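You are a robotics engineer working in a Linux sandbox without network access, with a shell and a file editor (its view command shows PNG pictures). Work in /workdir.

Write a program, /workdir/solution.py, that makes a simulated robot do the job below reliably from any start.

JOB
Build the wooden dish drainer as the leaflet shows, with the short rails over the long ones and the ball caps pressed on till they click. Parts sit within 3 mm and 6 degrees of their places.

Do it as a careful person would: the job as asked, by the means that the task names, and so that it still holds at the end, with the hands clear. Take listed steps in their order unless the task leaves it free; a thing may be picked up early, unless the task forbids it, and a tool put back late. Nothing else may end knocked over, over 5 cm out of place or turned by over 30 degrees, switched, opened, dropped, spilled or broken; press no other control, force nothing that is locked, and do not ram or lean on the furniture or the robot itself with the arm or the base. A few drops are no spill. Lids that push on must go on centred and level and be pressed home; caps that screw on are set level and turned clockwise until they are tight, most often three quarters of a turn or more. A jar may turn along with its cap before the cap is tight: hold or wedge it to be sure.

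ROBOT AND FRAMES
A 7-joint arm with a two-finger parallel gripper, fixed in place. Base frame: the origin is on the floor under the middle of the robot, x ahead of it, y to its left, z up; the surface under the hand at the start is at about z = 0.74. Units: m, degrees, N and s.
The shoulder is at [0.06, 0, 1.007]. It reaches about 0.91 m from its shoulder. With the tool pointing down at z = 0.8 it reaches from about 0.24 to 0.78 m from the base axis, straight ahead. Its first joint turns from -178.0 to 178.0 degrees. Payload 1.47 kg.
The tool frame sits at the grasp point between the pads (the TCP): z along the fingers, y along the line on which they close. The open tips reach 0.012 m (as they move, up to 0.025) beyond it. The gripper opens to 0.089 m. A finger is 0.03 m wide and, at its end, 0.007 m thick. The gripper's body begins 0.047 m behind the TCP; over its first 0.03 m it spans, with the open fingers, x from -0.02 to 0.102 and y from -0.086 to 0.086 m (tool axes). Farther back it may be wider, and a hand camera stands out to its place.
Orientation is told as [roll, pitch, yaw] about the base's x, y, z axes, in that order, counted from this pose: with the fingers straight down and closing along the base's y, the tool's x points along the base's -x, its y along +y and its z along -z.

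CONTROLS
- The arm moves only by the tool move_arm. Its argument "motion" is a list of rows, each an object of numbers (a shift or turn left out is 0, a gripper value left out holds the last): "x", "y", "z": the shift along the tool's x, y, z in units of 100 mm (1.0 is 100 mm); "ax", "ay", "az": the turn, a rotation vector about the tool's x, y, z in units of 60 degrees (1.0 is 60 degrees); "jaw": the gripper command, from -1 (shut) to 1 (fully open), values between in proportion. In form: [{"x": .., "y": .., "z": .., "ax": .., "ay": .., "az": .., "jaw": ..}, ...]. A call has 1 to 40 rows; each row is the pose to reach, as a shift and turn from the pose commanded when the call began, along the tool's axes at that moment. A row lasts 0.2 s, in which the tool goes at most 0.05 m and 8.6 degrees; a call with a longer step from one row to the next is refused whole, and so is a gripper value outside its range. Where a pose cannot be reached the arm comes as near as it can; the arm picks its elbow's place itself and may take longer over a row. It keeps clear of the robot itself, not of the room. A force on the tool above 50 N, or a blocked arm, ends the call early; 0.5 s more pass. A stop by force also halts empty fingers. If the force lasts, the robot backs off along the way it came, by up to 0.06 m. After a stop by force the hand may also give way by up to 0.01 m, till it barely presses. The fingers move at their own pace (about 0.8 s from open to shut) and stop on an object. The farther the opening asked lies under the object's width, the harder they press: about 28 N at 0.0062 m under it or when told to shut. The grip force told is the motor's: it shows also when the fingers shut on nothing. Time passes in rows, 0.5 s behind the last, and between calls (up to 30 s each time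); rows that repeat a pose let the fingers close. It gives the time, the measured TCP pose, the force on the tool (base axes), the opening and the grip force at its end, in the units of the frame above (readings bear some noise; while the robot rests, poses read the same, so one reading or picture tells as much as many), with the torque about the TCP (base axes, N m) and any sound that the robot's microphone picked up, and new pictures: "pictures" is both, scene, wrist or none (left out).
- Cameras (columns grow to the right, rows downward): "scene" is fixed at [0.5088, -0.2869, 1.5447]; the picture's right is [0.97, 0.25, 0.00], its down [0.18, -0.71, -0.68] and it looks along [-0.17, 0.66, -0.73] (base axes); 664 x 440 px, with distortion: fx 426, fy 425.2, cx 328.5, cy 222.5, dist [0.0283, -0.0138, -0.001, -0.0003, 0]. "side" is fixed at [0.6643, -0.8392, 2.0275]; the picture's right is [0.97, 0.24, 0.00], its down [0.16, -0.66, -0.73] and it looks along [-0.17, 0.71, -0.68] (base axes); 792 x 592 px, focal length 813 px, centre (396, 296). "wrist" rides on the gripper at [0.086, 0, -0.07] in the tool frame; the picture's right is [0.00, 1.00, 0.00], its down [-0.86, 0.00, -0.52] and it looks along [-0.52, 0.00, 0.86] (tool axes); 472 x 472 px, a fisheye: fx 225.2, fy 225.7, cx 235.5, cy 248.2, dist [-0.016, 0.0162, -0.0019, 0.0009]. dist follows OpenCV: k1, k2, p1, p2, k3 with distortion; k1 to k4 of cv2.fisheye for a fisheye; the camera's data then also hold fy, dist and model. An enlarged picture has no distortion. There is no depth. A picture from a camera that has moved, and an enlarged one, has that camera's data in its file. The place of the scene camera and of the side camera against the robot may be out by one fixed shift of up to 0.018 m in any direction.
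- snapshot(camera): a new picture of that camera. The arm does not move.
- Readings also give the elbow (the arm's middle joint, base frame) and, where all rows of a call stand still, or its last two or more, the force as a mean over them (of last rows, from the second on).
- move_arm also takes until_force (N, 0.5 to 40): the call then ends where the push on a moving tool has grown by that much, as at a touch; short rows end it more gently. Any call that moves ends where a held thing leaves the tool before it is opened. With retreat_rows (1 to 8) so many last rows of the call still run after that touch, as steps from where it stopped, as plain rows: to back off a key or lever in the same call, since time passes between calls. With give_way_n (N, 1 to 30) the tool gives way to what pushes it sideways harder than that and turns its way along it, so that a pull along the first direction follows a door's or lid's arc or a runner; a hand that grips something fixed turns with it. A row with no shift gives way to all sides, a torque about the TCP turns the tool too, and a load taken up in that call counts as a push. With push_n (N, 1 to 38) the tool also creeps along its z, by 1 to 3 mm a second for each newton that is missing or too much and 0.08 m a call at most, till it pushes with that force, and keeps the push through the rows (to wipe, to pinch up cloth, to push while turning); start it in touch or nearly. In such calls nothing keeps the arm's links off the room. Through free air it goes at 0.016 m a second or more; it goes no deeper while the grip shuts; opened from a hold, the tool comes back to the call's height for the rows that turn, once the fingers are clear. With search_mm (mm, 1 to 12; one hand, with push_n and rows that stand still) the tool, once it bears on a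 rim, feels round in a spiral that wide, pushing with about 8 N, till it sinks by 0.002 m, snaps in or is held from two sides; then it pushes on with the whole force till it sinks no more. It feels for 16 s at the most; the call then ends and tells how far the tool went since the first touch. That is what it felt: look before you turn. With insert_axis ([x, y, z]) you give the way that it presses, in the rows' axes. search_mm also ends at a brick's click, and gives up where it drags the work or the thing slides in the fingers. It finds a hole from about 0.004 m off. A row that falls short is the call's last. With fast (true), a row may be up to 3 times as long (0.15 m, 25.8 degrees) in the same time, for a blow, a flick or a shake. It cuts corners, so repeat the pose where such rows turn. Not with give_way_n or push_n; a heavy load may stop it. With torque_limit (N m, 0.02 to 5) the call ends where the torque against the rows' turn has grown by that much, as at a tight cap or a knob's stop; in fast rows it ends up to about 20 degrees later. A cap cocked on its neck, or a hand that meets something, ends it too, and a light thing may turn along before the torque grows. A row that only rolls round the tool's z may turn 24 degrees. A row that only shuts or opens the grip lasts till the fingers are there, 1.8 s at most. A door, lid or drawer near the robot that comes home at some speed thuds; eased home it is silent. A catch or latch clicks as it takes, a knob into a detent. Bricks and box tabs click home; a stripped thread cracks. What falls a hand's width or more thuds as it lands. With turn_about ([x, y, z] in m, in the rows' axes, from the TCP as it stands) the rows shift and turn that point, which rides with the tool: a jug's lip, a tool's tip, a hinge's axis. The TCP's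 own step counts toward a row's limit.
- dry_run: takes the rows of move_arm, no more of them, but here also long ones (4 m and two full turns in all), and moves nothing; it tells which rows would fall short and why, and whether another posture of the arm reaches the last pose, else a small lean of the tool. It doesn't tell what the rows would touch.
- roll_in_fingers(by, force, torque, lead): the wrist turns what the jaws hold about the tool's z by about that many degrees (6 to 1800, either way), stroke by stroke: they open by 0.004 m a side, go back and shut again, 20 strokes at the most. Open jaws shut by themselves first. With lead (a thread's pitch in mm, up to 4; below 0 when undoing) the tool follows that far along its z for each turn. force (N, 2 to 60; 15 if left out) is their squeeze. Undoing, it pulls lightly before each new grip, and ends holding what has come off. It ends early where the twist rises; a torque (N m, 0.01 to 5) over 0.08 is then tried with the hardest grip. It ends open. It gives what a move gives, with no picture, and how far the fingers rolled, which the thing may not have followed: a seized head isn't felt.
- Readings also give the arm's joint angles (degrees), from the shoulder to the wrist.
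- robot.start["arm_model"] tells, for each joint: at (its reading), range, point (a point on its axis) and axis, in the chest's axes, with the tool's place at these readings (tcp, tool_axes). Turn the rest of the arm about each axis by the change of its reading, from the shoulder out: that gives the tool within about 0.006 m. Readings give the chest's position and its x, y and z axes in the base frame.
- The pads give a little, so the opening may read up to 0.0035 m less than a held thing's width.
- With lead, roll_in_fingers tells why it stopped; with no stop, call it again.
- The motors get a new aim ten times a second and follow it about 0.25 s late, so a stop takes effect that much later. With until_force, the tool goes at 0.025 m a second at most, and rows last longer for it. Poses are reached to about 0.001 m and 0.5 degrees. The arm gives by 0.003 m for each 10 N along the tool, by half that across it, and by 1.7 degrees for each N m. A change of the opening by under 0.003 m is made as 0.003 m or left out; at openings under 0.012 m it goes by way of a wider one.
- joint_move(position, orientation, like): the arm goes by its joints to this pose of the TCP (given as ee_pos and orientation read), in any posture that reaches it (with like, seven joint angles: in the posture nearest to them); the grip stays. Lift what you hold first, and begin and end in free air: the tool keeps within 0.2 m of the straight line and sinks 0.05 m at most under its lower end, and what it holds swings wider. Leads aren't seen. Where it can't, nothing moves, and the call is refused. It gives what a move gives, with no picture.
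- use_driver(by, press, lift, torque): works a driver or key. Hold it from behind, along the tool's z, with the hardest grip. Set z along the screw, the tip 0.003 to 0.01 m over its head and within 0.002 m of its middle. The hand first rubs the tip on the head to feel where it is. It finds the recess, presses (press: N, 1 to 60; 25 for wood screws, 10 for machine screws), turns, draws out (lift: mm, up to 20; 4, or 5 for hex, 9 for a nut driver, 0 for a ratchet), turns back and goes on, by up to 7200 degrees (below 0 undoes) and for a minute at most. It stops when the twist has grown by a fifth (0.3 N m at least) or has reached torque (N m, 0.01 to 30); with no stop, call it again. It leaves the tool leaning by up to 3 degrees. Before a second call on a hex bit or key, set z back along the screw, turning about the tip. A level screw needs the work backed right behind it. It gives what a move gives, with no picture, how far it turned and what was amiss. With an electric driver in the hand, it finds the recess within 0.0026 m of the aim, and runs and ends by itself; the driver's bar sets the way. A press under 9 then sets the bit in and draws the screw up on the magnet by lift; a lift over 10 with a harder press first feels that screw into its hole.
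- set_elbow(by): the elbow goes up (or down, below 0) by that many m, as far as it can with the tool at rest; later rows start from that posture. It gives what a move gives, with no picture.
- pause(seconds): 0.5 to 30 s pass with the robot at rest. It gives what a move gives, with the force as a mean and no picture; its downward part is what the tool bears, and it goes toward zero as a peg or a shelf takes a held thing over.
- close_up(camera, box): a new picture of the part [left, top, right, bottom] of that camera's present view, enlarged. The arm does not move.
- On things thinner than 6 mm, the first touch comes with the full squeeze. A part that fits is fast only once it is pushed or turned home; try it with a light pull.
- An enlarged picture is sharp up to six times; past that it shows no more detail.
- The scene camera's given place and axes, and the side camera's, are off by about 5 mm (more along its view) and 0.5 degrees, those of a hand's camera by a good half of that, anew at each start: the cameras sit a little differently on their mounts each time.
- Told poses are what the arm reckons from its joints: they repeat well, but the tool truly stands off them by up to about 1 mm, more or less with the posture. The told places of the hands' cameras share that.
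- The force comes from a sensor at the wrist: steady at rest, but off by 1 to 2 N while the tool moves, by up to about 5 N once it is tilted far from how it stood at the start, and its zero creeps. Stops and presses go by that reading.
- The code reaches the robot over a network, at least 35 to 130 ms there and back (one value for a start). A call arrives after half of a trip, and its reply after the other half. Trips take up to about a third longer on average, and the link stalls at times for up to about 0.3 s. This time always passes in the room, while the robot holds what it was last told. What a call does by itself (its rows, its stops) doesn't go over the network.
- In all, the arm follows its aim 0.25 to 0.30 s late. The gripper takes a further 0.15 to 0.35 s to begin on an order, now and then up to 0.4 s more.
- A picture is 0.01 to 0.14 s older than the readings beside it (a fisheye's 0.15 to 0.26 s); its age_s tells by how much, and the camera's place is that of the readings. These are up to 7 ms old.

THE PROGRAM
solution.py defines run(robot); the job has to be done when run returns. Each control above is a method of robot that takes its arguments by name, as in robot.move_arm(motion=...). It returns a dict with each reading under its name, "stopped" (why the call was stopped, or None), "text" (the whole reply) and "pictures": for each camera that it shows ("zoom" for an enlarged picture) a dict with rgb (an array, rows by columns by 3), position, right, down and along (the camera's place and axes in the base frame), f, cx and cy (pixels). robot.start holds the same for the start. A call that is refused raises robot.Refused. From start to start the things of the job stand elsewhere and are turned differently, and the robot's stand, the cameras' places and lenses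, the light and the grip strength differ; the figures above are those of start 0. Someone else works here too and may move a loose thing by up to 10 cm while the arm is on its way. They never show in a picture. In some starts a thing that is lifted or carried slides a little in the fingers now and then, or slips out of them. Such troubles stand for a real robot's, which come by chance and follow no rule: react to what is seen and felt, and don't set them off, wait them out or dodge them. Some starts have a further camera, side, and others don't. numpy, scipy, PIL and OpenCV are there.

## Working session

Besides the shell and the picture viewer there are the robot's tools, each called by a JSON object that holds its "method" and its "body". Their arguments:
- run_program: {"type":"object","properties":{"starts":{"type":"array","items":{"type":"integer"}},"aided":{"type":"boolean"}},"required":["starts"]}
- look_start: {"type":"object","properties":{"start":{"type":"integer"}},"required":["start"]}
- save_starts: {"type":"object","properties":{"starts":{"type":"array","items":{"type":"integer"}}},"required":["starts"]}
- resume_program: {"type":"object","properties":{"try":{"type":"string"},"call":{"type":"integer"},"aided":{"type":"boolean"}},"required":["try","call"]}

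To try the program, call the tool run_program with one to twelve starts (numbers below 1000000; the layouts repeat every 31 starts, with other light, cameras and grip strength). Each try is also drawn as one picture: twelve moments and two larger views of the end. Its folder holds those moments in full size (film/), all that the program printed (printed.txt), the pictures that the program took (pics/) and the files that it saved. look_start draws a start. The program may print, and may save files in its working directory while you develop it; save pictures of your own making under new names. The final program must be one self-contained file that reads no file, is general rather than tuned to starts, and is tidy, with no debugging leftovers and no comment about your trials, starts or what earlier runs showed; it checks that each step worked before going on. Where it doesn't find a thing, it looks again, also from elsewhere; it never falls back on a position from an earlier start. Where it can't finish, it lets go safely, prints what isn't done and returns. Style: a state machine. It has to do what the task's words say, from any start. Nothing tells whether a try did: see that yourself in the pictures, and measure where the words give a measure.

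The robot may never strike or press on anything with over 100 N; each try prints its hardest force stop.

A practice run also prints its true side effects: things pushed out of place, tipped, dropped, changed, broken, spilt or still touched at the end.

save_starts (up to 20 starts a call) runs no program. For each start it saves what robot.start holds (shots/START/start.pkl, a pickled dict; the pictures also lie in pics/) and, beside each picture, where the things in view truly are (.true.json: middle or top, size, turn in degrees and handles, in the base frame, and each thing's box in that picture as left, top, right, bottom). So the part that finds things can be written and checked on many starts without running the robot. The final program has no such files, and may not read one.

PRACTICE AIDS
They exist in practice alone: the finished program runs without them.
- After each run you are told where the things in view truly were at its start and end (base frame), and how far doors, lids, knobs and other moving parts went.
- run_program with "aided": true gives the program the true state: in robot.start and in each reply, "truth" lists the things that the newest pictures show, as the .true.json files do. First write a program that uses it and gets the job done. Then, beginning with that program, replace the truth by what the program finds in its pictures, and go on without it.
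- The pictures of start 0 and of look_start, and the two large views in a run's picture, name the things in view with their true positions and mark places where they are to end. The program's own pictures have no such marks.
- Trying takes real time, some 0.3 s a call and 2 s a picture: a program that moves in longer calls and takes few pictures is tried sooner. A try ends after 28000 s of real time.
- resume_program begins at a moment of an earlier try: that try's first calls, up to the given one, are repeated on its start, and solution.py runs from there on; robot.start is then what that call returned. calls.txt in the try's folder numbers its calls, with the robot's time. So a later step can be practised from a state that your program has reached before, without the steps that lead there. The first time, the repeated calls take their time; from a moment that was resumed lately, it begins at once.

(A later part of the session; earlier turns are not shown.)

```bash
cd /workdir; cat dev/s8_job.py
```

```text
# ---------------------------------------------------------------- the job

class Job:
    """The state machine. Each state is a method that returns the next state, or None at the end."""

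    SETBACKS_PER_STEP, SHIFTS_PER_STEP, PRESSES_PER_CAP, INSPECTIONS = 24, 14, 3, 3

    def __init__(self, robot):
        self.robot = robot
        self.arm, self.world = Arm(robot), World()
        self.pilot = Pilot(self.arm, self.world)
        self.eyes = Eyes(robot, self.arm, self.world, self.pilot)
        self.seat = self.part = self.hold = self.rest = self.goal = None
        self.setbacks = self.shifts = self.misses = self.jams = self.presses = self.inspections = 0
        self.is_board_checked = False
        self.last_seen, self.hunts = None, 0
        self.trouble, self.dead_ends, self.flaws = "", [], []

    def run(self):
        state = self.find_board
        while state:
            dbg('==', state.__name__, self.part and self.part.kind.name, self.arm.reply['time_s'], self.arm.joints)
            try:
                state = state()
            except (Setback, self.robot.Refused, ValueError, IndexError, cv2.error) as error:
                dbg('SETBACK', repr(error), '' if isinstance(error, Setback) else traceback.format_exc())
                self.trouble = str(error)
                self.setbacks += 1
                excess = self.setbacks - self.SETBACKS_PER_STEP
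                state = self.recover if excess <= 0 else self.give_up if excess <= 2 else self.report

    # -- getting to know the table

    def find_board(self):
        """Finds the board in the first pictures, or else by looking round, and confirms it from above."""
        arm, board = self.arm, self.world.board
        heading = bearing(arm.pose.p - arm.shoulder)
        if self.setbacks:
            heading = (0, 50, -50, 100, -100)[(self.setbacks - 1) % 5]
            arm.jump(arm.overlook(heading))
            views = [self.eyes.wide()]
        else:
            views = [View(picture, np.zeros(6)) for picture in self.robot.start["pictures"].values()]
        found = [search_flat([view], BOARD_EDGES, BOARD_TOP, arm.shoulder + 0.3 * level(heading), 0.65,
                             np.arange(0, 360, 3), 0.004)[0] for view in views]
        guess = max(found, key=lambda option: option[0])[1]
        arm.jump(arm.overlook(bearing(guess.p - arm.shoulder), 0.38))
        arm.run([arm.aim] * 2)
        score, fit = self.eyes.find_base(board, [self.eyes.wide()], guess.p, 0.12)
        if score < 0.4:
            raise Setback("the board is not in sight")
        board.pose = fit.pose
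        return self.survey

    def survey(self):
        """Calibrates the camera on the board and maps the leaflet, the trays and the loose parts."""
        world, eyes = self.world, self.eyes
        middle = world.board.pose.p
        heading = bearing(middle - self.arm.shoulder)
        views = []
        for side in (0, 38, -38):
            self.pilot.travel(self.arm.overlook(heading + side + 9 * np.sin(2 * self.setbacks)))
            views.append(eyes.wide())
        world.leaflet = eyes.find_leaflet(views)
        near = []
        for twist, lean in ((-80, 0), (80, 0), (0, 14)):
            self.pilot.travel(eyes.aimed_at(middle, twist, lean, 0.27))
            near += eyes.look(0.01, world.board.pose([(x, y, 0) for x, y in CORNER_HOLES]))
        eyes.calibrate(views + near)
        world.leaflet = eyes.find_leaflet(views)
        dbg('fix', eyes.fix, world.board.pose.p, world.board.pose.yaw)
        if not eyes.track(world.board, near):
            raise Setback("the board has moved")
        for tray in (world.peg_tray, world.rail_tray):
            score, fit = eyes.find_base(tray, views, middle, 0.5)
            if score < 0.3 or fit.share < 0.3:
                raise Setback(f"the {tray.name} is not in sight")
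            tray.pose = fit.pose
        world.stock()

        views += near[::2]
        pot = Part(POT, world.peg_tray.pose @ Pose(TRAY_POT), status=ROUGH)
        pot.pose = eyes.search(pot, views[:3], pot.middle, 0.06, 1)[0].pose
        world.parts.append(pot)
        dbg('pot', pot.pose.p, pot.tilt, dbg_truth('pot', pot.middle))
        world.parts += [Part(CAP, CAP.pose_at(ball, Z), status=ROUGH) for ball in eyes.balls(views, middle, 0.55)[:4]]
        return self.choose

    def choose(self):
        """Takes up the leaflet's next step."""
        if self.part and self.part.seat and self.part.kind is CAP and not self.part.is_pressed:
            return self.press_cap
        seat = next(iter(self.world.empty_seats()), None)
        if seat is None:
            return self.inspect
        if seat is not self.seat:
            self.seat, self.part = seat, None
            self.setbacks = self.shifts = self.misses = self.jams = self.presses = 0
            self.dead_ends, self.pilot.used_spots, self.arm.clicked = [], [], False
        if self.part is None or self.part.seat:
            loose = [part for part in self.world.parts if part.kind is seat.kind and not part.seat]
            if loose:
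                self.part = min(loose, key=lambda part: np.linalg.norm(part.middle - self.world.board.pose.p))
            else:
                self.part = Part(seat.kind, self.world.peg_tray.pose)
                self.world.parts.append(self.part)
                self.lose(self.part.pose)
        return {KNOWN: self.approach, ROUGH: self.study, LOST: self.hunt}[self.part.status]

    # -- finding a part

    def lose(self, pose):
        """Notes that the part has to be searched for."""
        part = self.part
        part.pose, part.status, part.seat = pose, LOST, None
        if self.last_seen is None:
            self.last_seen, self.hunts = at_height(part.middle, TRAY_TOP + 0.02), 0

    def look_round(self, centre, distance, closely=False):
        """Views of a place from three sides. They also show whether the board, or the part's tray, has moved."""
        views = self.eyes.circle(centre, distance, self.part, closely)
        for base in self.world.bases:
            if base in (self.world.board, self.part.base):
                self.eyes.track(base, views)
        return views

    def hunt(self):
        """Searches for a part that was dropped or moved: where it was last seen, and by turns all round there."""
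        part, eyes = self.part, self.eyes
        centre = self.last_seen + 0.17 * level(137.0 * self.hunts) * (self.hunts > 1 and self.hunts % 4 != 1)
        self.hunts += 1
        views = self.look_round(centre, 0.26)
        found = eyes.candidates(part, views, centre)
        dbg('hunt', centre, [(round(g.merit, 2), type(g.kind).__name__, g.middle.round(3)) for g in sorted(found, key=lambda g: -g.merit)[:4]])
        if not found:
            raise Setback(f"a {part.kind.name} cannot be found")

        def promise(guess):
            return guess.merit - 0.15 * sum(np.linalg.norm(guess.middle - point) < 0.03 for point in self.dead_ends)

        _, part.kind, part.pose = max(found, key=promise)
        part.status = ROUGH
        return self.study

    def study(self):
        """Looks closely at a part from three sides, to learn just how it stands or lies."""
        part, eyes = self.part, self.eyes
        views = self.look_round(part.middle, 0.16 if part.kind is CAP else 0.22, closely=True)
        guess = eyes.measure(part, views)
        if guess is None:
            self.dead_ends.append(part.middle)
            self.lose(part.pose)
            raise Setback(f"a {part.kind.name} is not where it was")
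        part.kind, part.pose, part.status, self.last_seen = guess.kind, guess.pose, KNOWN, None
        part.seat = self.world.seat_under(part)
        part.base = self.world.board if part.seat else None
        return self.choose

    # -- handling a part

    def approach(self):
        """Chooses a grasp, goes over it and checks the part's place from there."""
        part, kind = self.part, self.part.kind
        if self.shifts > self.SHIFTS_PER_STEP:
            self.trouble = f"a {kind.name} cannot be brought into a good hold"
            return self.withdraw
        plan = self.pilot.plan(part, self.world.board.pose @ self.seat.pose)
        if plan.hold is None or self.misses >= 3:
            return self.push
        self.pilot.width, self.rest = plan.width, plan.rest
        dbg('shift' if self.rest else 'hold', plan.cost, self.arm.polar(plan.hold), plan.opening)
        self.misses += 1
        self.pilot.travel(plan.hold, plan.opening)
        views = self.eyes.look(kind.width, *part.ends())
        frame = Pose(part.middle)
        spread = [3, 3, 0, 0, 0, 0 if kind.is_round and part.tilt < 1 else 2]
        fit = self.eyes.fit_part(part, views, spread, (0.005, 0.002, 0.001), frame)
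        dbg_fit('approach', part, views, fit)
        if fit.share < 0.3:
            part.status = ROUGH
            raise Setback(f"a {kind.name} is not where it was")
        self.hold, part.pose = fit.pose @ part.pose.inverse() @ plan.hold, fit.pose
        return self.pick

    def push(self):
        """Pushes or drags a part that lies too tight to be taken out into the open."""
        arm, part = self.arm, self.part
        stroke = self.pilot.plan_push(part)
        self.shifts, self.misses, part.status = self.shifts + 1, 0, ROUGH
        if stroke is None:
            raise Setback(f"a {part.kind.name} lies where the hand cannot get at it")
        start, end, shift, is_on_top = stroke
        dbg('PUSH', is_on_top, part.middle, shift * 1000, arm.polar(start))
        self.pilot.travel(start)
        arm.grip(0)
        if arm.line(start, 0.005, rest=2, until_force=5):
            raise Setback(f"the hand met something on its way to a {part.kind.name}")
        if is_on_top:
            idle, way = arm.force, at_height(end.p - start.p, 0.0)
            arm.line(start.shifted(-0.008 * Z), 0.002, until_force=2)
            arm.line(arm.aim.shifted(way), 0.003, push_n=3, insert_axis=(-arm.aim.R[2]).tolist())
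            dbg('   pushed', arm.reply['stopped'], (arm.pose.p - end.p) * 1000, arm.force - idle)
            arm.ease(idle)
        else:
            arm.line(end, 0.005, rest=1, until_force=6)
            dbg('   pushed', str(arm.reply['stopped'])[:20], (arm.pose.p - end.p) * 1000, arm.force)
            shift = shift + (arm.pose.p - end.p) * [1, 1, 0]
            arm.line(start, 0.008)
        part.pose, part.base = part.pose.shifted(shift), None
        self.pilot.rise()
        return self.study

    def pick(self):
        """Comes down on the part, shuts the fingers, checks their opening and lifts."""
        arm, part = self.arm, self.part
        part.status = ROUGH
        arm.line(Pose(at_height(self.hold.p, arm.aim.p[2] - 0.005), self.hold.R), 0.005)
        stopped = arm.line(self.hold, 0.005, rest=1, until_force=6)
        dbg('down', stopped, (arm.pose.p - self.hold.p) * 1000, arm.force)
        if stopped and arm.pose.p[2] - self.hold.p[2] > 0.002:
            raise Setback(f"the hand met something on its way to a {part.kind.name}")
        grip = arm.pose.inverse() @ part.pose
        arm.grip(0)
        dbg('shut', arm.gap, arm.force)
        if not self.pilot.holds():
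            arm.grip(max(arm.gap, self.pilot.width) + 0.005)
            raise Setback(f"the fingers missed a {part.kind.name}")
        self.pilot.load, self.pilot.grip = part, grip.shifted(-grip(part.kind.middle)[1] * Y)
        part.base, part.status, self.misses = None, KNOWN, 0
        self.pilot.rise(0.03)
        return self.set_down if self.rest else self.carry

    def set_down(self):
        """Puts the load on a free spot, from where it can be taken in a better way."""
        arm, part = self.arm, self.part
        self.pilot.travel(self.rest)
        self.shifts += 1
        arm.line(self.rest.shifted(-0.006 * Z), 0.003, until_force=3)
        dbg('rest', str(arm.reply['stopped'])[:20], (arm.pose.p - self.rest.p) * 1000, arm.force)
        self.pilot.let_go()
        self.pilot.used_spots.append(part.middle)
        part.status = ROUGH
        self.pilot.rise()
        return self.study

    def carry(self):
        """Brings the load over its seat. A cap stops a little short of it, so that it does not hide its pin."""
        goal = self.pilot.placing_pose(self.world.board.pose @ self.seat.pose)
        if goal is None:
            self.rest = self.pilot.plan_rest()
            raise Setback(f"a {self.part.kind.name} cannot be brought to its place as it is held")
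        dbg('goal', self.arm.polar(goal))
        standoff = 0.025 * Z - 0.018 * level(goal.yaw) if self.part.kind is CAP else 0.012 * Z
        self.pilot.travel(goal.shifted(self.seat.entry * Z + standoff))
        return self.align

    def align(self):
        """Measures the board and the load in the same pictures."""
        arm, part, kind, seat, board = self.arm, self.part, self.part.kind, self.seat, self.world.board
        part.pose, before = arm.pose @ self.pilot.grip, board.pose
        groups = part.ends()
        if kind.is_round:
            groups = [[part.pose.p, (board.pose @ seat.pose)(seat.entry * Z)], [part.pose(kind.height * Z)]]
        views = self.eyes.look(kind.width, *groups)
        is_confirmed, self.is_board_checked = self.is_board_checked, False
        if not self.eyes.track(board, views) and not is_confirmed:
            return self.check_board
        if before.gap_to(board.pose)[0] > 0.008:
            return self.carry
        self.pilot.grip = arm.pose.inverse() @ self.eyes.fit_load(views).pose
        target = self.eyes.target(seat, views)
        if not self.pilot.is_ready(target):
            return self.carry
        self.goal = self.pilot.aligned(target)
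        arm.line(Pose(at_height(self.goal.p, arm.aim.p[2] - 0.002), self.goal.R), 0.005)
        return self.feel_in if kind in (CAP, POT) else self.insert

    def check_board(self):
        """Looks for the board from three sides."""
        board = self.world.board
        if not self.eyes.track(board, self.eyes.circle(board.pose.p, 0.27)):
            raise Setback("the board is not where it was")
        self.is_board_checked = True
        return self.carry

    def lower(self, aside, force):
        """Lowers the load by feel, a little aside from its goal. Returns what the force read in free air."""
        arm, goal = self.arm, self.goal.shifted(aside)
        arm.line(goal.shifted((self.seat.entry + 0.003) * Z), 0.004, rest=2)
        arm.resync()
        idle = arm.force
        arm.line(goal.shifted(-0.008 * Z), 0.003, until_force=force)
        dbg('in', str(arm.reply['stopped'])[:20], (arm.pose.p - self.goal.p) * 1000, arm.force - idle)
        return idle

    def height(self):
        """How far the load is above its seat."""
        self.pilot.check_load()
        return self.arm.pose.p[2] - self.goal.p[2]

    def has_entered(self):
        return self.height() < self.seat.entry - self.seat.lead_in

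    def insert(self):
        """Lowers the load. If it catches on the rim, it is pressed lightly and left to find its way."""
        arm = self.arm
        idle = self.lower(np.zeros(3), 5)
        if self.height() > 0.003:
            arm.press(9, 8, give_way_n=1.5)
            dbg('PRESS', arm.reply['stopped'], (arm.pose.p - self.goal.p) * 1000, arm.force - idle)
            arm.ease(idle)
        if self.jams and not self.has_entered():
            arm.press(8, 3, search_mm=4)
            dbg('SEARCH', arm.reply['stopped'], (arm.pose.p - self.goal.p) * 1000, arm.force - idle)
            arm.ease(idle)
        return self.release

    def feel_in(self):
        """Tries the load lightly at spots round the one where it sank most.

        A press would swivel a cap in the fingers, and would not guide the pot. The first spot lies a little inward,
        since the arm yields outward as it bears on something.
        """
        inward, stride = bearing(self.arm.shoulder - self.goal.p), 0.0006 if self.part.kind is CAP else 0.0012
        aside, tries = 0.0004 * level(inward), []
        while len(tries) < 12 and not self.has_entered():
            self.lower(aside, 4)
            tries.append((self.height(), aside))
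            aside = min(tries, key=lambda tried: tried[0])[1] + stride * level(inward + 137.5 * len(tries))
        return self.release

    def release(self):
        """Lets go of a part that has gone in, and checks how it sits. A cap is checked by touch, as it is pressed."""
        part, board = self.part, self.world.board
        if not self.has_entered():
            self.jams += 1
            raise Setback(f"a {part.kind.name} does not go in")
        felt_home = abs(self.height()) < 0.0025
        self.pilot.let_go()
        part.pose, part.status = board.pose @ self.seat.pose, ROUGH
        self.pilot.rise()
        part.base = board
        if part.kind is not CAP:
            views = self.eyes.look(0.03, *part.ends())
            self.eyes.track(board, views)
            shares = [guess.merit for guess in self.eyes.socketed(part, views, part.middle, 0.005)]
            dbg('seated', part.kind.name, *shares)
            if max(shares, default=0) < 0.35 or not felt_home:
                return self.study
        part.seat, part.status = self.seat, KNOWN
        return self.choose

    def press_cap(self):
        """Presses on a cap with the shut fingers till it clicks. One that has caught on its pin is taken off again."""
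        arm, cap = self.arm, self.part
        tool = self.pilot.pressing_pose(cap)
        self.pilot.travel(tool)
        arm.grip(0)
        arm.line(tool.shifted(0.011 * Z), 0.005, rest=2)
        idle = arm.force
        arm.line(tool.shifted(-0.008 * Z), 0.002, until_force=3)
        dbg('touch', (arm.pose.p - tool.p) * 1000, arm.clicked)
        height = arm.pose.p[2] - tool.p[2]
        if height < -0.005:
            self.lose(cap.pose)
            raise Setback("a ball cap is not felt on its post")
        if height > 0.002:
            cap.pose, cap.seat, cap.status = cap.pose.shifted(height * Z), None, ROUGH
            raise Setback("a ball cap has caught on its pin")
        arm.press(22, 10)
        if not arm.clicked:
            arm.press(34, 10)
        dbg('CLICK', arm.clicked, (arm.pose.p - tool.p) * 1000, arm.force - idle)
        arm.ease(idle)
        self.pilot.rise()
        self.presses += 1
        cap.is_pressed = arm.clicked or self.presses >= self.PRESSES_PER_CAP
        if cap.is_pressed and not arm.clicked:
            self.flaws.append("a ball cap did not click")
        return self.choose

    # -- setbacks and the end

    def recover(self):
        """Gets the hand into free air, finds out whether it still has its load, and takes up the step again."""
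        arm, pilot = self.arm, self.pilot
        arm.wait(1.0)
        if pilot.load and not pilot.holds():
            self.lose(arm.pose @ pilot.grip)
            pilot.load = None
            arm.wait(2.0)
        arm.resync()
        pilot.rise()
        if not self.world.parts:
            return self.find_board
        if pilot.load and self.jams >= 3:
            self.rest, self.jams = pilot.plan_rest(), 1
        if pilot.load:
            return self.set_down if self.rest else self.carry
        return self.choose

    def inspect(self):
        """Looks the finished drainer over from three sides, and goes back to a peg or pot that is out of place."""
        world = self.world
        self.inspections += 1
        views = self.eyes.circle(world.board.pose(0.05 * Z), 0.27)
        self.eyes.track(world.board, views)
        astray = [part for part in world.parts if part.seat and self.eyes.is_astray(part, views)]
        unpinned = [part for part in astray if part.kind in (PEG, POT)]
        if unpinned and self.inspections < self.INSPECTIONS:
            for part in unpinned:
                part.seat, part.status = None, ROUGH
            return self.choose
        self.flaws += [f"a {part.kind.name} seems out of place" for part in astray]
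        return self.withdraw

    def give_up(self):
        """Sets down what the hand holds: on a free spot if there is a way to one, or else straight below."""
        arm, pilot = self.arm, self.pilot
        arm.wait(1.0)
        arm.resync()
        if pilot.load:
            with suppress(Setback):
                pilot.rise()
                pilot.travel(pilot.plan_rest() or arm.aim)
            arm.line(arm.aim.shifted(-0.2 * Z), 0.005, until_force=3)
            pilot.let_go()
        pilot.rise()
        return self.withdraw

    def withdraw(self):
        """Takes the open hand well clear of the table."""
        self.pilot.travel(self.arm.overlook(bearing(self.arm.pose.p - self.arm.shoulder), 0.34), FULL_GAP)
        return self.report

    def report(self):
        """Says what is done and what is not."""
        missing = [seat.kind.name for seat in self.world.empty_seats()]
        if missing:
            counts = ", ".join(f"{missing.count(name)} x {name}" for name in dict.fromkeys(missing))
            self.flaws.append(f"{counts} still to be fitted ({self.trouble})")
        print(f"Not done: {'; '.join(self.flaws)}." if self.flaws else "The dish drainer is built.")


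def run(robot):
    Job(robot).run()
```

```bash
cd /workdir; cat dev/s6_pilot.py; cat dev/dbg.py; cat dev/build.sh dev/final.sh
```

```text
# ---------------------------------------------------------------- planning moves

class Setback(Exception):
    """A step could not be carried out as planned."""


# The tool pose for taking a part, its width there, the opening to come with, and where to set it down, if anywhere.
Plan = namedtuple("Plan", "cost hold width opening rest", defaults=(np.inf, None, None, None, None))

# A way for a part to slide, and where to push it: at `contact`, or up to `play` beside that.
Push = namedtuple("Push", "cost way length contact play")

# A move of the shut fingers, with the shift that it should give to a part.
Stroke = namedtuple("Stroke", "start end shift is_on_top")


class Pilot:
    """Chooses tool poses that keep clear of things, and takes the arm from one to the next."""

    HEADROOM = 0.02
    LEANS = np.arange(-30, 91, 5)
    GRADE_COST = (np.inf, 50.0, 8.0, 2.5, 0.6, 0.0)

    def __init__(self, arm, world):
        self.arm, self.world = arm, world
        self.load = self.grip = self.width = None
        self.used_spots = []
        self.rng = np.random.default_rng(0)

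    def holds(self):
        return abs(self.arm.gap - self.width) < 0.004

    def check_load(self):
        if not self.holds():
            raise Setback(f"a {self.load.kind.name} slipped out of the fingers")

    def let_go(self):
        self.load.pose = self.arm.pose @ self.grip
        self.arm.grip(self.load.kind.opening)
        self.load = None

    def cloud(self, *gaps):
        """Points on the hand at some openings, in the tool frame."""
        return skin([box for gap in gaps for box in hand_boxes(gap)])

    def carried_boxes(self):
        """The hand and its load, in the tool frame."""
        load = [box.moved(self.grip) for box in self.load.kind.boxes] if self.load else []
        return hand_boxes(self.arm.gap) + load

    def lifted(self, pose, cloud, relief):
        """The pose raised until it is in free air."""
        return pose.shifted(max(0.0, self.HEADROOM - relief.headroom(pose(cloud))) * Z)

    def cost(self, pose, cloud, relief, rise):
        """How awkward a pose is, with a straight lift by `rise`; infinite if it is not to be used."""
        if pose.R[2, 2] > -0.1 or abs(pose.R[2, 1]) > 0.45 or relief.headroom(pose(cloud), 0) < 0:
            return np.inf
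        low = self.arm.posture(pose)
        if not low.possible:
            return np.inf
        high = self.arm.posture(pose.shifted(rise * Z))
        if not high.possible or relief.headroom(low.spine()) < 0.09:
            return np.inf
        strain = max(0.0, max(low.span, high.span) - 0.615) * 100 + max(0.0, 30 - min(low.bend, high.bend)) / 10
        strain += abs(low.roll) / 120 + low.swivel / 60 + (0 if low.easy and high.easy else 25)
        return strain + self.GRADE_COST[relief.grade(pose(cloud))]

    def best_hold(self, kind, pose, grasp, cloud, relief, rise):
        """The cheapest (cost, tool pose) for a grasp on a part at a pose, over the part's symmetries."""
        tools = [pose @ spin @ grasp.tool for spin in kind.spins]
        return min(((self.cost(tool, cloud, relief, rise), tool) for tool in tools), key=lambda option: option[0])

    def plan(self, part, goal):
        """How to take a part: straight to `goal` if that goes well, or else to a place from where it does.

        The more often it has been set down already, the more awkward the straight way may be.
        """
        best = self.plan_seating(part, goal)
        best = best._replace(cost=best.cost - 4 * len(self.used_spots) ** 2)
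        for slack, worth_trying in ((part.kind.opening - part.kind.width, 25), (0.005, 100)):
            if best.cost > worth_trying:
                best = min(best, self.plan_shift(part, slack), key=lambda plan: plan.cost)
        return best

    def plan_seating(self, part, goal):
        """The plan for taking a part so that it can also be put at `goal`. What no grasp can spare is not counted."""
        kind, best = part.kind, Plan()
        cloud, relief = self.cloud(kind.width, kind.opening), self.world.relief(part)
        placings = [grasp.cost + self.best_hold(kind, goal, grasp, cloud, relief, 0.055)[0] for grasp in kind.grasps]
        for placing, grasp in sorted(zip(placings, kind.grasps), key=lambda option: option[0]):
            if np.isfinite(placing):
                cost = placing - min(placings) + (30 + part.tilt if kind is CAP and part.tilt > 1 else 0)
                if cost < best.cost:
                    taking, tool = self.best_hold(kind, part.pose, grasp, cloud, relief, 0.07)
                    best = min(best, Plan(cost + taking, tool, kind.width, kind.opening), key=lambda plan: plan.cost)
        return best

    def plan_shift(self, part, slack):
        """The plan for setting a part down elsewhere, as upright as can be, with the fingers `slack` wider than it."""
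        kind, best, options = part.kind, Plan(), []
        relief, narrow = self.world.relief(part), slack < 0.01
        clouds = {width: self.cloud(width, width + slack) for width in {grasp.width for grasp in kind.shifts}}
        for pose, grasps in [(part.pose, kind.shifts), (CAP.pose_at(part.middle, Z), CAP.scoops)][:1 + (kind is CAP)]:
            for grasp in grasps:
                cost, tool = self.best_hold(kind, pose, grasp, clouds[grasp.width], relief, 0.06)
                if np.isfinite(cost):
                    grip = grasp.tool.inverse() if pose is part.pose else tool.inverse() @ part.pose
                    tilts = angle_between(tool_axes(0, self.LEANS) @ grip.R[:, 2], Z)
                    options += [(cost + grasp.cost + 10 * narrow + kind.unrest(tilt) + abs(lean) / 30,
                                 tool, grasp.width, grip, lean) for lean, tilt in zip(self.LEANS, tilts)]
        cloud = self.cloud(kind.width, kind.opening)
        for cost, tool, width, grip, lean in sorted(options, key=lambda option: option[0])[:150]:
            if cost < best.cost - 1:
                extra, rest = self._resting_place(part, grip, lean, cloud, relief)
                best = min(best, Plan(cost + extra, tool, width, width + slack, rest), key=lambda plan: plan.cost)
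        return best

    def plan_push(self, part):
        """A level stroke of the shut fingers that frees a part, or None."""
        cloud, relief = skin(hand_boxes(0.0), 0.007), self.world.relief()
        for push in sorted(self._pushes(part), key=lambda push: push.cost):
            for stroke in self._strokes(part, push):
                start, end = stroke.start, stroke.end
                if (relief.headroom(start(cloud), 1) > 0.001
                        and all(self.arm.posture(pose).easy for pose in (start, end, start.shifted(0.06 * Z)))
                        and all(self.world.clearance(start(cloud) + t * (end.p - start.p), part).min() > 0.0015
                                for t in np.linspace(1, 0, 3 + int(start.gap_to(end)[0] / 0.006)))):
                    return stroke
        return None

    def _strokes(self, part, push):
        """Random strokes for a push: those that drag or roll a part under the finger tips, then those at its side."""
        kind, rng, shift = part.kind, self.rng, push.length * push.way
        axis = part.pose.R @ kind.axis * (kind is not CAP)
        roll = (shift - (shift @ axis) * axis) * [1, 1, 0] * kind.is_round
        top = part.middle + (np.max(kind.spine[1]) + 0.004) * Z
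        for _ in range(80):
            axes = turn(level(rng.uniform(0, 360)), rng.uniform(0, 6)) @ tool_axes(rng.uniform(0, 360))
            if np.all(np.abs(roll @ axes)[:2] < [0.026, 0.0125]):
                start = Pose(top - roll / 2 - tip_reach(0.0) * axes[:, 2], axes)
                yield Stroke(start, start.shifted(shift + roll - 0.004 * Z), shift, True)
        for steepest in np.repeat((5, 15, 25, 35, 50), (100, 100, 150, 300, 300)):
            contact = push.contact + rng.uniform(-1, 1) * min(1, steepest / 35) * push.play
            touch = self._fingers_at(contact + rng.uniform(-0.009, 0.003) * Z, push.way, steepest)
            overhang = max(0.0, -touch.R[:, 2] @ push.way)
            if overhang < steepest / 50:
                start = touch.shifted(-rng.uniform(0.006, 0.011 + 0.04 * overhang) * push.way)
                yield Stroke(start, touch.shifted(shift), shift, False)

    def _pushes(self, part):
        """The pushes along which a part is free to slide, or merely grazes something."""
        kind, world, axis = part.kind, self.world, part.pose.R @ part.kind.axis
        cloud, relief, floor = self.cloud(kind.width + 0.005), world.relief(part), world.floor()
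        stations = part.middle + np.outer(kind.spine[0], axis)
        least = np.minimum(world.clearance(stations, part), kind.spine[1]) - 0.002
        pose, grasps = (CAP.pose_at(part.middle, Z), CAP.scoops) if kind is CAP else (part.pose, kind.shifts)
        holds = [pose @ spin @ grasp.tool for grasp in grasps for spin in kind.spins if grasp.width == kind.width]
        holds = [tool for tool in holds if tool.R[2, 2] < -0.7 and abs(tool.R[2, 1]) < 0.45]
        holds = [holds[i] for i in self.rng.permutation(len(holds))[:600]]
        hands = np.reshape([tool(cloud) for tool in holds], (-1, len(cloud), 3))
        farthest = max(0.05, world.outlying(part.middle))
        for way in level(bearing(axis) + np.arange(0, 360, 15)):
            if kind is CAP or abs(way @ axis) < 0.3:
                touch = part.middle - kind.width / 2 * way, (kind.length / 2 - 0.003) * axis * (kind is not CAP)
            elif abs(way @ axis) > 0.85:
                touch = part.middle - np.sign(way @ axis) * kind.length / 2 * axis, 0.0
            else:
                continue
            for length in (0.012, 0.02, 0.03, 0.045, 0.07, 0.11, 0.17)[:5 if kind is CAP else 7]:
                path, goal = stations + np.linspace(0, length, 20)[:, None, None] * way, part.middle + length * way
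                graze = max(0.0, np.max(least - world.clearance(path, part)))
                if graze > 0.012 or world.outlying(goal) > farthest:
                    break
                free = np.flatnonzero(np.all(hands[..., 2] > relief.ground(hands + length * way) + 0.001, 1))
                costs = [self.cost(holds[i].shifted(length * way), cloud, relief, 0.06) for i in free[:20]]
                cost = min(costs + [200 - 600 * length]) + 60 / (1 + len(free)) + 60 * length + self.rng.uniform(0, 3)
                cost += (graze > 0) * 30 + 8000 * graze
                if floor.ground(goal) < floor.ground(part.middle) - 0.005:
                    cost += 60 if way @ unit(goal - self.arm.shoulder) < -0.3 else 10
                yield Push(cost, way, length, *touch)

    def _fingers_at(self, point, way, steepest):
        """A random pose of the shut hand whose leading tip edge lies across a point.

        It leans outward as far as the arm's reach demands, and by up to `steepest` to any side.
        """
        quarter, out = self.rng.integers(4), (point - self.arm.shoulder) * [1, 1, 0]
        lean = (np.clip(300 * (np.linalg.norm(out) - 0.69), 0, 60) * level(bearing(out) - 90)
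                + self.rng.uniform(0, steepest) * level(self.rng.uniform(0, 360)))
        axes = turn(unit(lean), np.linalg.norm(lean)) @ tool_axes(bearing(way) + 90 * quarter)
        ahead = (X, Y, -X, -Y)[quarter]
        edge = (ahead + self.rng.uniform(-0.8, 0.8) * np.cross(Z, ahead)) * [0.015, 0.007, 0] + tip_reach(0.0) * Z
        return Pose(point - axes @ edge, axes)

    def plan_rest(self):
        """The tool pose that sets the load down safely, as it sits in the hand now; or None."""
        kind = self.load.kind
        cloud, relief = self.cloud(kind.width, kind.opening), self.world.relief(self.load)
        tilts = {lean: angle_between(tool_axes(0, lean) @ self.grip.R[:, 2], Z) for lean in range(-30, 91)}
        for lean in sorted(tilts, key=lambda lean: (kind.unrest(tilts[lean]), abs(lean))):
            rest = self._resting_place(self.load, self.grip, lean, cloud, relief)[1]
            if rest:
                return rest
        return None

    def _resting_place(self, part, grip, lean, cloud, relief):
        """The cheapest (cost, tool pose) that sets a held part down with the tool at a lean; new spots come first."""
        kind, best = part.kind, (np.inf, None)
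        axes = tool_axes(0, lean) @ turn(X, kind.rest_cant)
        held = Pose(R=axes) @ grip
        spots = [(0.0, spot) for spot in self.world.cups()] if kind is CAP else []
        if kind is not CAP or angle_between(held.R[:, 2], Z) < 16:
            spots += [(4.0, spot) for base in self.world.bases for spot in base.pose(base.spots)]
        stance = Pose(kind.sag(held.R @ kind.axis).max() * Z - held(kind.middle), axes)
        drop = np.clip(0.0015 - stance(cloud)[:, 2].min(), 0, 0.005 * (kind is CAP))
        body = grip(skin(kind.boxes)) if kind is not CAP else grip(kind.middle[None])
        for cost, spot in spots:
            uses = sum(np.linalg.norm((used - spot)[:2]) < 0.02 for used in self.used_spots)
            cost += 4 * np.linalg.norm(spot - part.middle) + 300 * drop + 2 * uses ** 2
            if cost < best[0] and relief.ground(spot, 3) < spot[2] + 0.001:
                for heading in range(0, 360, 20):
                    tool = Pose(spot + drop * Z, turn(Z, heading)) @ stance
                    if relief.headroom(tool(body), 2) > -0.003:
                        best = min(best, (cost + self.cost(tool, cloud, relief, 0.06), tool), key=lambda o: o[0])
        return best

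    def placing_pose(self, goal):
        """The tool pose that puts the load, as it sits in the hand now, at `goal`; or None."""
        kind = self.load.kind
        cloud, relief = self.cloud(kind.width, kind.opening), self.world.relief(self.load)
        tools = [goal @ spin @ self.grip.inverse() for spin in kind.spins]
        costs = [self.cost(tool, cloud, relief, 0.055) for tool in tools]
        return tools[np.argmin(costs)] if np.isfinite(min(costs)) else None

    def pressing_pose(self, cap):
        """The most upright tool pose that sets the shut finger tips on a cap."""
        cloud, relief = self.cloud(0.0), self.world.relief(cap)
        options = [self.best_hold(CAP, cap.pose, grasp, cloud, relief, 0.04) for grasp in CAP.presses]
        return min(options, key=lambda option: option[0] + angle_between(option[1].R[:, 2], -Z) / 5)[1]

    def aligned(self, goal):
        """The tool pose, nearest the present one, that puts the load at `goal`."""
        spin = (goal.inverse() @ self.arm.pose @ self.grip).yaw
        spin = spin if self.load.kind.is_round else 180 * round(spin / 180)
        return goal @ Pose(R=turn(Z, spin)) @ self.grip.inverse()

    def is_ready(self, goal):
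        """Whether only a small turn of the tool is left to line the load up with `goal`."""
        return self.arm.pose.gap_to(self.aligned(goal))[1] < 4

    def route(self, goal, cloud, relief):
        """Rows that swing the tool round the base to `goal`, over whatever stands between; or None.

        Right at its ends the way may graze the limit of the arm's reach.
        """
        start, end = self.arm.polar(self.arm.aim), self.arm.polar(goal)
        end[0] = start[0] + wrap(end[0] - start[0])
        t = np.linspace(0, 1, 31)[:, None]
        for pull in (0.0, 0.15, 0.4, 0.7, 1.0):
            path = start + t * (end - start)
            homing = pull * np.sin(np.pi * t).clip(0) ** 0.7
            path[:, 1:2] += homing * (0.46 - path[:, 1:2])
            path[:, 3:] *= 1 - homing ** 2
            floor = np.array([self.lifted(self.arm.from_polar(point), cloud, relief).p[2] for point in path])
            floor = np.minimum(np.maximum.accumulate(floor), np.maximum.accumulate(floor[::-1])[::-1])
            path[:, 2] = np.maximum(floor, np.maximum(np.r_[floor[0], floor[:-1]], np.r_[floor[1:], floor[-1]]))
            path = np.vstack([start, path, end])
            poses = [self.arm.from_polar(point) for point in path]
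            if all(self.arm.posture(pose).possible for pose in poses[3:-3]):
                return self._pace(path, poses)
        return None

    def _pace(self, path, poses):
        """Cuts a path into rows, starting and ending gently."""
        steps = np.array([a.gap_to(b) for a, b in zip(poses, poses[1:])]) / [0.03, 6.5]
        marks = np.r_[0, np.cumsum(steps.max(1) + 1e-6)]
        count = int(marks[-1]) + 3
        speed = np.minimum(1, np.minimum(np.arange(1, count + 1), np.arange(count, 0, -1)) / 2.5)
        times = np.cumsum(speed) / speed.sum() * marks[-1]
        return [self.arm.from_polar(point) for point in np.array([np.interp(times, marks, c) for c in path.T]).T]

    def travel(self, goal, gap=None):
        """Goes to the free air at or over a pose and comes to rest there, opening the fingers to `gap`.

        First the drift of the elbow is undone: at rest if that will do, or else by the joints, high over the table.
        """
        arm = self.arm
        if arm.drift > 20:
            arm.raise_elbow()
        if arm.drift > 55 and not self.load:
            high = arm.overlook(bearing(arm.pose.p - arm.shoulder), 0.36)
            self._swing(high, None)
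            with suppress(arm.robot.Refused):
                arm.jump(high)
        self._swing(goal, gap)

    def _swing(self, goal, gap):
        cloud = skin(self.carried_boxes() + (hand_boxes(gap) if gap else []))
        relief = self.world.relief(self.load)
        goal = self.lifted(goal, cloud, relief)
        rows = self.route(goal, cloud, relief)
        if rows is None:
            raise Setback("no free way")
        if gap:
            self.arm.set_gap(gap)
        stopped = self.arm.run(rows + [goal] * 2)
        if stopped:
            raise Setback(stopped)
        self.arm.resync()

    def rise(self, least=0.0):
        """Straight up into free air."""
        start = self.arm.aim.shifted(least * Z)
        goal = self.lifted(start, skin(self.carried_boxes()), self.world.relief(self.load))
        stopped = self.arm.line(goal, 0.012, rest=2)
        if stopped:
            raise Setback(stopped)
        self.arm.resync()


# ---- development only
import pickle, time, traceback, os
LOG=[]; TRUTH=[[]]; ALLT=[]
_F=open('debug.txt','w')
def dbg(*a):
    print(*[np.array2string(x,precision=4 if np.abs(x).max(initial=0)<1.3 and len(x)==3 else 2,suppress_small=True,max_line_width=300) if isinstance(x,np.ndarray) else (round(float(x),4) if isinstance(x,(float,np.floating)) else x) for x in a],file=_F,flush=True)
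_N=[0]; _DUMP=open('fits.pkl','wb')
def dbg_truth(name,p):
    ts=[t for t in TRUTH[0] if name.split()[-1] in t['name']]
    if not ts: return ''
    t=min(ts,key=lambda t:np.linalg.norm(np.array(t['centre'])-p))
    return f"TRUE-est {np.round((np.array(t['centre'])-p)*1000,1)} tilt {t['tilt']} yaw {t['yaw']}"
def dbg_fit(tag,part,views,fit):
    dbg(tag,part.kind.name,fit.pose.p,fit.change,fit.support,fit.share)
    ims=[]
    for v in views[-4:]:
        im=np.ascontiguousarray(v.rgb[...,::-1].astype(np.uint8))
        if im.shape[:2]!=(472,472): continue
        e=place_edges(part.kind.edges(fit.pose.inverse()(v.eye)),fit.pose); hid=v.hidden(e[:,:3])
        for u,h in zip(v.project(e[:,:3]),hid):
            if np.all(np.abs(u)<2000): cv2.circle(im,(int(u[0]*16),int(u[1]*16)),14,(255,0,0) if h else (0,0,255),-1,cv2.LINE_AA,4)
        ims.append(im)
    _N[0]+=1; dbg('   pic',_N[0],'tilt',round(float(angle_between(fit.pose.R[:,2],Z)),1),dbg_truth(part.kind.name,fit.pose(part.kind.middle)))
    if ims:
        im=np.hstack(ims); cv2.putText(im,str(_N[0]),(4,20),0,.7,(0,255,255),2); cv2.imwrite(f'f{_N[0]:03d}.jpg',im)
    B=lambda bs:[(b.pose.p,b.pose.R,b.half) for b in bs]
    pickle.dump(dict(n=_N[0],kind=part.kind.name,prior=(part.pose.p,part.pose.R),fit=(fit.pose.p,fit.pose.R),truth=TRUTH[0],tool=_TOOL[0],
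        views=[dict(pic=PICS.get(id(v.dist) if 0 else v.told.p.tobytes()+v.centre.tobytes()),pose=(v.pose.p,v.pose.R),screens=B(v.screens)) for v in views]),_DUMP); _DUMP.flush()
PICS={}; _CALL=[0]; _TOOL=[None]
_run=run
class _Spy:
    def __init__(s,r): s._r=r; s.start=r.start; s.Refused=r.Refused
    def __getattr__(s,name):
        f=getattr(s._r,name)
        def g(**k):
            r=f(**k); _CALL[0]+=1
            if r.get('truth'): TRUTH[0]=r['truth']; ALLT.append(r['truth'])
            if 'ee_pos' in r: _TOOL[0]=(r['ee_pos'],r['orientation'])
            for c,p in (r.get('pictures') or {}).items():
                PICS[np.array(p['position'],float).tobytes()+np.array([p['cx'],p['cy']]).tobytes()]=f'{_CALL[0]:03d}_{c}'
            t=r.get('text','')
            snd=r.get('heard')
            if snd or (r.get('stopped') and 'as was asked' not in r['stopped']): dbg('   !! call',_CALL[0],name,r.get('stopped'),snd)
            return r
        return g
def run(robot):
    robot.start.setdefault('arm_model',{'point':[0,[.06,0,0]]})
    try: _run(_Spy(robot))
    except Exception as e:
        dbg('CRASH',traceback.format_exc()); print('crash',repr(e)[:100])
    dbg('cpu',time.process_time(),'calls',_CALL[0])
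_choose=Job.choose
def _dump_choose(self):
    w=self.world; P=lambda p:(p.p.tolist(),p.R.tolist())
    st=dict(call=_CALL[0],fix=self.eyes.fix.tolist(),leaflet=P(w.leaflet),bases=[P(b.pose) for b in w.bases],
        parts=[(p.kind.name,P(p.pose),w.bases.index(p.base) if p.base else -1,p.status,SEATS.index(p.seat) if p.seat else -1) for p in w.parts])
    open('states.txt','a').write(repr(st)+'\n'); dbg('   state at call',_CALL[0],'seated',sum(p.seat is not None for p in w.parts))
    return _choose(self)
_dump_choose.__name__='choose'; Job.choose=_dump_choose
def restore(self,st):
    w=self.world; K={s.kind.name:s.kind for s in SEATS}; self.eyes.fix=np.array(st['fix']); w.leaflet=Pose(*st['leaflet'])
    for b,p in zip(w.bases,st['bases']): b.pose=Pose(*p)
    w.board.pose=Pose.flat(*w.board.pose.p[:2],BOARD_TOP,w.board.pose.yaw)
    w.parts=[]
    for n,p,b,status,s in st['parts']:
        q=Part(K[n],Pose(*p),w.bases[b] if b>=0 else None,status); q.seat=SEATS[s] if s>=0 else None; w.parts.append(q)
        if q.seat: q.pose=w.board.pose@q.seat.pose
        if status==LOST: self.seat,self.part=w.empty_seats and None,q; self.lose(q.pose)
    if self.part: self.seat=w.empty_seats()[0]
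def dbg_end():
    if not ALLT: return
    last=max(ALLT[-3:],key=len)
    w=_JOB[0].world
    rods=[np.array(t['centre']) for t in last if t['name'] in ('plate peg','corner post')]
    B=w.board.pose
    seats=[s for s in SEATS if s.kind in (PEG,POST)]
    def res(v):
        P=B.nudged(np.array([v[0],v[1],0,0,0,v[2]])); out=[]
        for r in rods:
            d=[(r-P(s.pose.p))[:2]*1000 for s in seats]; out+=list(min(d,key=np.linalg.norm))
        return out
    v=least_squares(res,[0,0,0],loss='soft_l1').x; P=B.nudged(np.array([v[0],v[1],0,0,0,v[2]]))
    out=[]
    for t in last:
        n=t['name']
        if 'tray' in n or 'board' in n or 'leaflet' in n: continue
        c=P.inverse()(np.array(t['centre']))
        d=min(((c-s.pose(s.kind.middle))*1000 for s in SEATS),key=np.linalg.norm)
        out.append((round(float(np.linalg.norm(d)),1),n,d.round(1).tolist(),t['tilt']))
    out.sort(reverse=True)
    dbg('TRUEEND',len(out),out[:3],[o for o in out if 'pot' in o[1]])
_JOB=[None]; _report=Job.report
def report(self):
    _JOB[0]=self
    try: dbg_end()
    except Exception: dbg(traceback.format_exc())
    return _report(self)
Job.report=report
#!/bin/bash
# usage: dev/build.sh [extra files...]  -> solution.py
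cd /workdir; cat dev/s[0-9]*.py "$@" > solution.py; python3 -m py_compile solution.py && wc -l solution.py
#!/bin/bash
cd /workdir; python3 dev/final.py "$@" && python3 dev/lint.py ${1:-solution.py}
```

```bash
cd /workdir; sed -n 1,364p runs/046_start30/calls.txt | awk '{printf "%s | ", $0; if (NR%6==0) print ""}'
```

```text
1 7.2 s joint_move | 2 8.2 s move_arm | 3 8.2 s snapshot | 4 10.2 s move_arm | 5 10.3 s snapshot | 6 13.6 s move_arm | 
7 13.7 s snapshot | 8 18.8 s move_arm | 9 18.8 s snapshot | 10 24.0 s move_arm | 11 24.1 s snapshot | 12 24.1 s close_up | 
13 30.6 s move_arm | 14 30.7 s snapshot | 15 30.8 s close_up | 16 34.9 s move_arm | 17 35.0 s snapshot | 18 35.0 s close_up | 
19 58.4 s move_arm | 20 58.5 s snapshot | 21 58.6 s close_up | 22 59.6 s move_arm | 23 62.2 s move_arm | 24 64.1 s move_arm | 
25 65.8 s move_arm | 26 69.8 s move_arm | 27 69.8 s snapshot | 28 69.9 s close_up | 29 70.0 s close_up | 30 72.3 s move_arm | 
31 74.1 s move_arm | 32 76.5 s move_arm | 33 78.1 s move_arm | 34 80.2 s move_arm | 35 80.3 s snapshot | 36 80.3 s close_up | 
37 84.6 s move_arm | 38 84.7 s snapshot | 39 84.8 s close_up | 40 85.8 s move_arm | 41 88.5 s move_arm | 42 90.3 s move_arm | 
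43 92.0 s move_arm | 44 95.6 s move_arm | 45 95.6 s snapshot | 46 95.7 s close_up | 47 95.8 s close_up | 48 98.0 s move_arm | 
49 100.4 s move_arm | 50 102.9 s move_arm | 51 104.7 s move_arm | 52 106.8 s move_arm | 53 106.8 s snapshot | 54 106.9 s close_up | 
55 111.3 s move_arm | 56 111.4 s snapshot | 57 111.5 s close_up | 58 112.5 s move_arm | 59 115.2 s move_arm | 60 117.0 s move_arm | 
61 118.7 s move_arm | 62 122.4 s move_arm | 63 122.5 s snapshot | 64 122.6 s close_up | 65 122.6 s close_up | 66 124.7 s move_arm | 
67 127.1 s move_arm | 68 129.6 s move_arm | 69 131.3 s move_arm | 70 133.3 s move_arm | 71 133.4 s snapshot | 72 133.5 s close_up | 
73 137.5 s move_arm | 74 137.6 s snapshot | 75 137.6 s close_up | 76 138.7 s move_arm | 77 141.3 s move_arm | 78 143.1 s move_arm | 
79 144.8 s move_arm | 80 146.9 s move_arm | 81 148.5 s pause | 82 151.1 s pause | 83 152.8 s move_arm | 84 155.4 s move_arm | 
85 155.5 s snapshot | 86 160.8 s move_arm | 87 160.8 s snapshot | 88 164.3 s move_arm | 89 164.3 s snapshot | 90 174.1 s move_arm | 
91 174.1 s snapshot | 92 174.2 s close_up | 93 177.1 s move_arm | 94 177.1 s snapshot | 95 177.2 s close_up | 96 186.0 s move_arm | 
97 187.4 s move_arm | 98 187.5 s snapshot | 99 187.6 s close_up | 100 205.1 s move_arm | 101 207.9 s move_arm | 102 209.9 s move_arm | 
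103 211.3 s move_arm | 104 214.1 s move_arm | 105 215.3 s move_arm | 106 217.6 s move_arm | 107 218.6 s set_elbow | 108 220.9 s move_arm | 
109 221.0 s snapshot | 110 221.1 s close_up | 111 222.1 s set_elbow | 112 227.2 s move_arm | 113 227.3 s snapshot | 114 227.4 s close_up | 
115 230.1 s move_arm | 116 230.1 s snapshot | 117 230.2 s close_up | 118 251.1 s move_arm | 119 253.5 s move_arm | 120 255.7 s move_arm | 
121 257.2 s move_arm | 122 260.1 s move_arm | 123 261.3 s move_arm | 124 263.0 s move_arm | 125 264.0 s set_elbow | 126 266.9 s move_arm | 
127 267.0 s snapshot | 128 267.0 s close_up | 129 268.1 s set_elbow | 130 272.6 s move_arm | 131 272.7 s snapshot | 132 272.8 s close_up | 
133 275.3 s move_arm | 134 275.4 s snapshot | 135 275.4 s close_up | 136 291.8 s set_elbow | 137 295.5 s move_arm | 138 297.8 s move_arm | 
139 299.8 s move_arm | 140 300.9 s move_arm | 141 304.9 s move_arm | 142 306.8 s move_arm | 143 309.3 s move_arm | 144 309.3 s snapshot | 
145 309.4 s close_up | 146 313.1 s move_arm | 147 313.1 s snapshot | 148 313.2 s close_up | 149 316.1 s move_arm | 150 316.1 s snapshot | 
151 316.2 s close_up | 152 334.0 s move_arm | 153 336.2 s move_arm | 154 338.2 s move_arm | 155 339.6 s move_arm | 156 343.4 s move_arm | 
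157 344.6 s move_arm | 158 347.1 s move_arm | 159 349.8 s move_arm | 160 349.8 s snapshot | 161 349.9 s close_up | 162 358.6 s move_arm | 
163 358.7 s snapshot | 164 358.7 s close_up | 165 359.8 s set_elbow | 166 364.1 s move_arm | 167 364.2 s snapshot | 168 364.3 s close_up | 
169 381.1 s move_arm | 170 383.3 s move_arm | 171 386.5 s move_arm | 172 387.9 s move_arm | 173 390.7 s move_arm | 174 391.9 s move_arm | 
175 394.2 s move_arm | 176 396.7 s move_arm | 177 396.8 s snapshot | 178 396.8 s close_up | 179 400.9 s move_arm | 180 401.0 s snapshot | 
181 401.0 s close_up | 182 409.1 s move_arm | 183 409.2 s snapshot | 184 409.3 s close_up | 185 427.6 s move_arm | 186 430.0 s move_arm | 
187 432.0 s move_arm | 188 433.4 s move_arm | 189 436.2 s move_arm | 190 437.4 s move_arm | 191 439.7 s move_arm | 192 442.6 s move_arm | 
193 442.6 s snapshot | 194 442.7 s close_up | 195 445.6 s move_arm | 196 445.6 s snapshot | 197 445.7 s close_up | 198 451.6 s move_arm | 
199 451.6 s snapshot | 200 451.7 s close_up | 201 468.9 s set_elbow | 202 471.4 s move_arm | 203 473.6 s move_arm | 204 475.7 s move_arm | 
205 477.1 s move_arm | 206 479.1 s move_arm | 207 480.3 s move_arm | 208 482.9 s move_arm | 209 485.3 s move_arm | 210 485.4 s snapshot | 
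211 485.4 s close_up | 212 490.1 s move_arm | 213 490.2 s snapshot | 214 490.3 s close_up | 215 493.4 s move_arm | 216 493.4 s snapshot | 
217 493.5 s close_up | 218 513.4 s move_arm | 219 515.6 s move_arm | 220 520.6 s move_arm | 221 522.1 s move_arm | 222 526.1 s move_arm | 
223 527.3 s move_arm | 224 528.6 s move_arm | 225 530.5 s move_arm | 226 532.5 s move_arm | 227 532.6 s snapshot | 228 532.6 s close_up | 
229 538.7 s move_arm | 230 538.8 s snapshot | 231 538.8 s close_up | 232 547.8 s move_arm | 233 549.0 s move_arm | 234 549.0 s snapshot | 
235 549.1 s close_up | 236 570.0 s move_arm | 237 572.4 s move_arm | 238 575.2 s move_arm | 239 576.6 s move_arm | 240 580.4 s move_arm | 
241 581.7 s move_arm | 242 582.9 s move_arm | 243 584.8 s move_arm | 244 587.6 s move_arm | 245 587.7 s snapshot | 246 587.7 s close_up | 
247 593.2 s move_arm | 248 593.2 s snapshot | 249 593.3 s close_up | 250 594.4 s set_elbow | 251 598.1 s move_arm | 252 598.1 s snapshot | 
253 598.2 s close_up | 254 615.5 s move_arm | 255 618.0 s move_arm | 256 620.0 s move_arm | 257 621.4 s move_arm | 258 625.2 s move_arm | 
259 626.4 s move_arm | 260 628.1 s move_arm | 261 629.2 s set_elbow | 262 631.3 s move_arm | 263 631.3 s snapshot | 264 631.4 s close_up | 
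265 632.5 s set_elbow | 266 637.6 s move_arm | 267 637.7 s snapshot | 268 637.7 s close_up | 269 640.8 s move_arm | 270 640.9 s snapshot | 
271 641.0 s close_up | 272 656.5 s set_elbow | 273 660.6 s move_arm | 274 662.9 s move_arm | 275 665.7 s move_arm | 276 667.1 s move_arm | 
277 672.6 s move_arm | 278 673.8 s move_arm | 279 676.7 s move_arm | 280 679.1 s move_arm | 281 679.2 s snapshot | 282 679.2 s close_up | 
283 682.0 s move_arm | 284 682.0 s snapshot | 285 682.1 s close_up | 286 683.3 s set_elbow | 287 686.4 s move_arm | 288 686.5 s snapshot | 
289 686.5 s close_up | 290 707.2 s move_arm | 291 709.4 s move_arm | 292 714.9 s move_arm | 293 719.1 s move_arm | 294 721.9 s move_arm | 
295 724.4 s move_arm | 296 727.7 s move_arm | 297 727.7 s snapshot | 298 727.8 s close_up | 299 730.9 s move_arm | 300 731.0 s snapshot | 
301 731.0 s close_up | 302 733.7 s move_arm | 303 733.8 s snapshot | 304 733.9 s close_up | 305 751.8 s move_arm | 306 754.4 s move_arm | 
307 756.8 s move_arm | 308 760.0 s move_arm | 309 762.0 s move_arm | 310 763.9 s move_arm | 311 766.8 s move_arm | 312 766.9 s snapshot | 
313 767.0 s close_up | 314 772.9 s move_arm | 315 772.9 s snapshot | 316 773.0 s close_up | 317 774.1 s set_elbow | 318 777.4 s move_arm | 
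319 777.5 s snapshot | 320 777.6 s close_up | 321 789.8 s move_arm | 322 789.8 s snapshot | 323 789.9 s close_up | 324 791.0 s move_arm | 
325 793.4 s move_arm | 326 795.0 s move_arm | 327 796.9 s move_arm | 328 797.9 s set_elbow | 329 800.2 s move_arm | 330 802.6 s move_arm | 
331 804.4 s move_arm | 332 806.1 s move_arm | 333 808.7 s move_arm | 334 808.8 s snapshot | 335 808.9 s close_up | 336 814.1 s move_arm | 
337 814.2 s snapshot | 338 814.2 s close_up | 339 823.1 s move_arm | 340 823.2 s snapshot | 341 823.3 s close_up | 342 844.2 s move_arm | 
343 844.3 s snapshot | 344 844.4 s close_up | 345 845.5 s move_arm | 346 847.5 s move_arm | 347 849.3 s move_arm | 348 851.0 s move_arm | 
349 852.2 s set_elbow | 350 857.9 s move_arm | 351 860.2 s move_arm | 352 861.8 s move_arm | 353 864.1 s move_arm | 354 868.0 s move_arm | 
355 868.0 s snapshot | 356 868.1 s close_up | 357 869.4 s set_elbow | 358 873.8 s move_arm | 359 873.8 s snapshot | 360 873.9 s close_up | 
361 877.8 s move_arm | 362 877.8 s snapshot | 363 877.9 s close_up | 364 890.1 s move_arm | 
```

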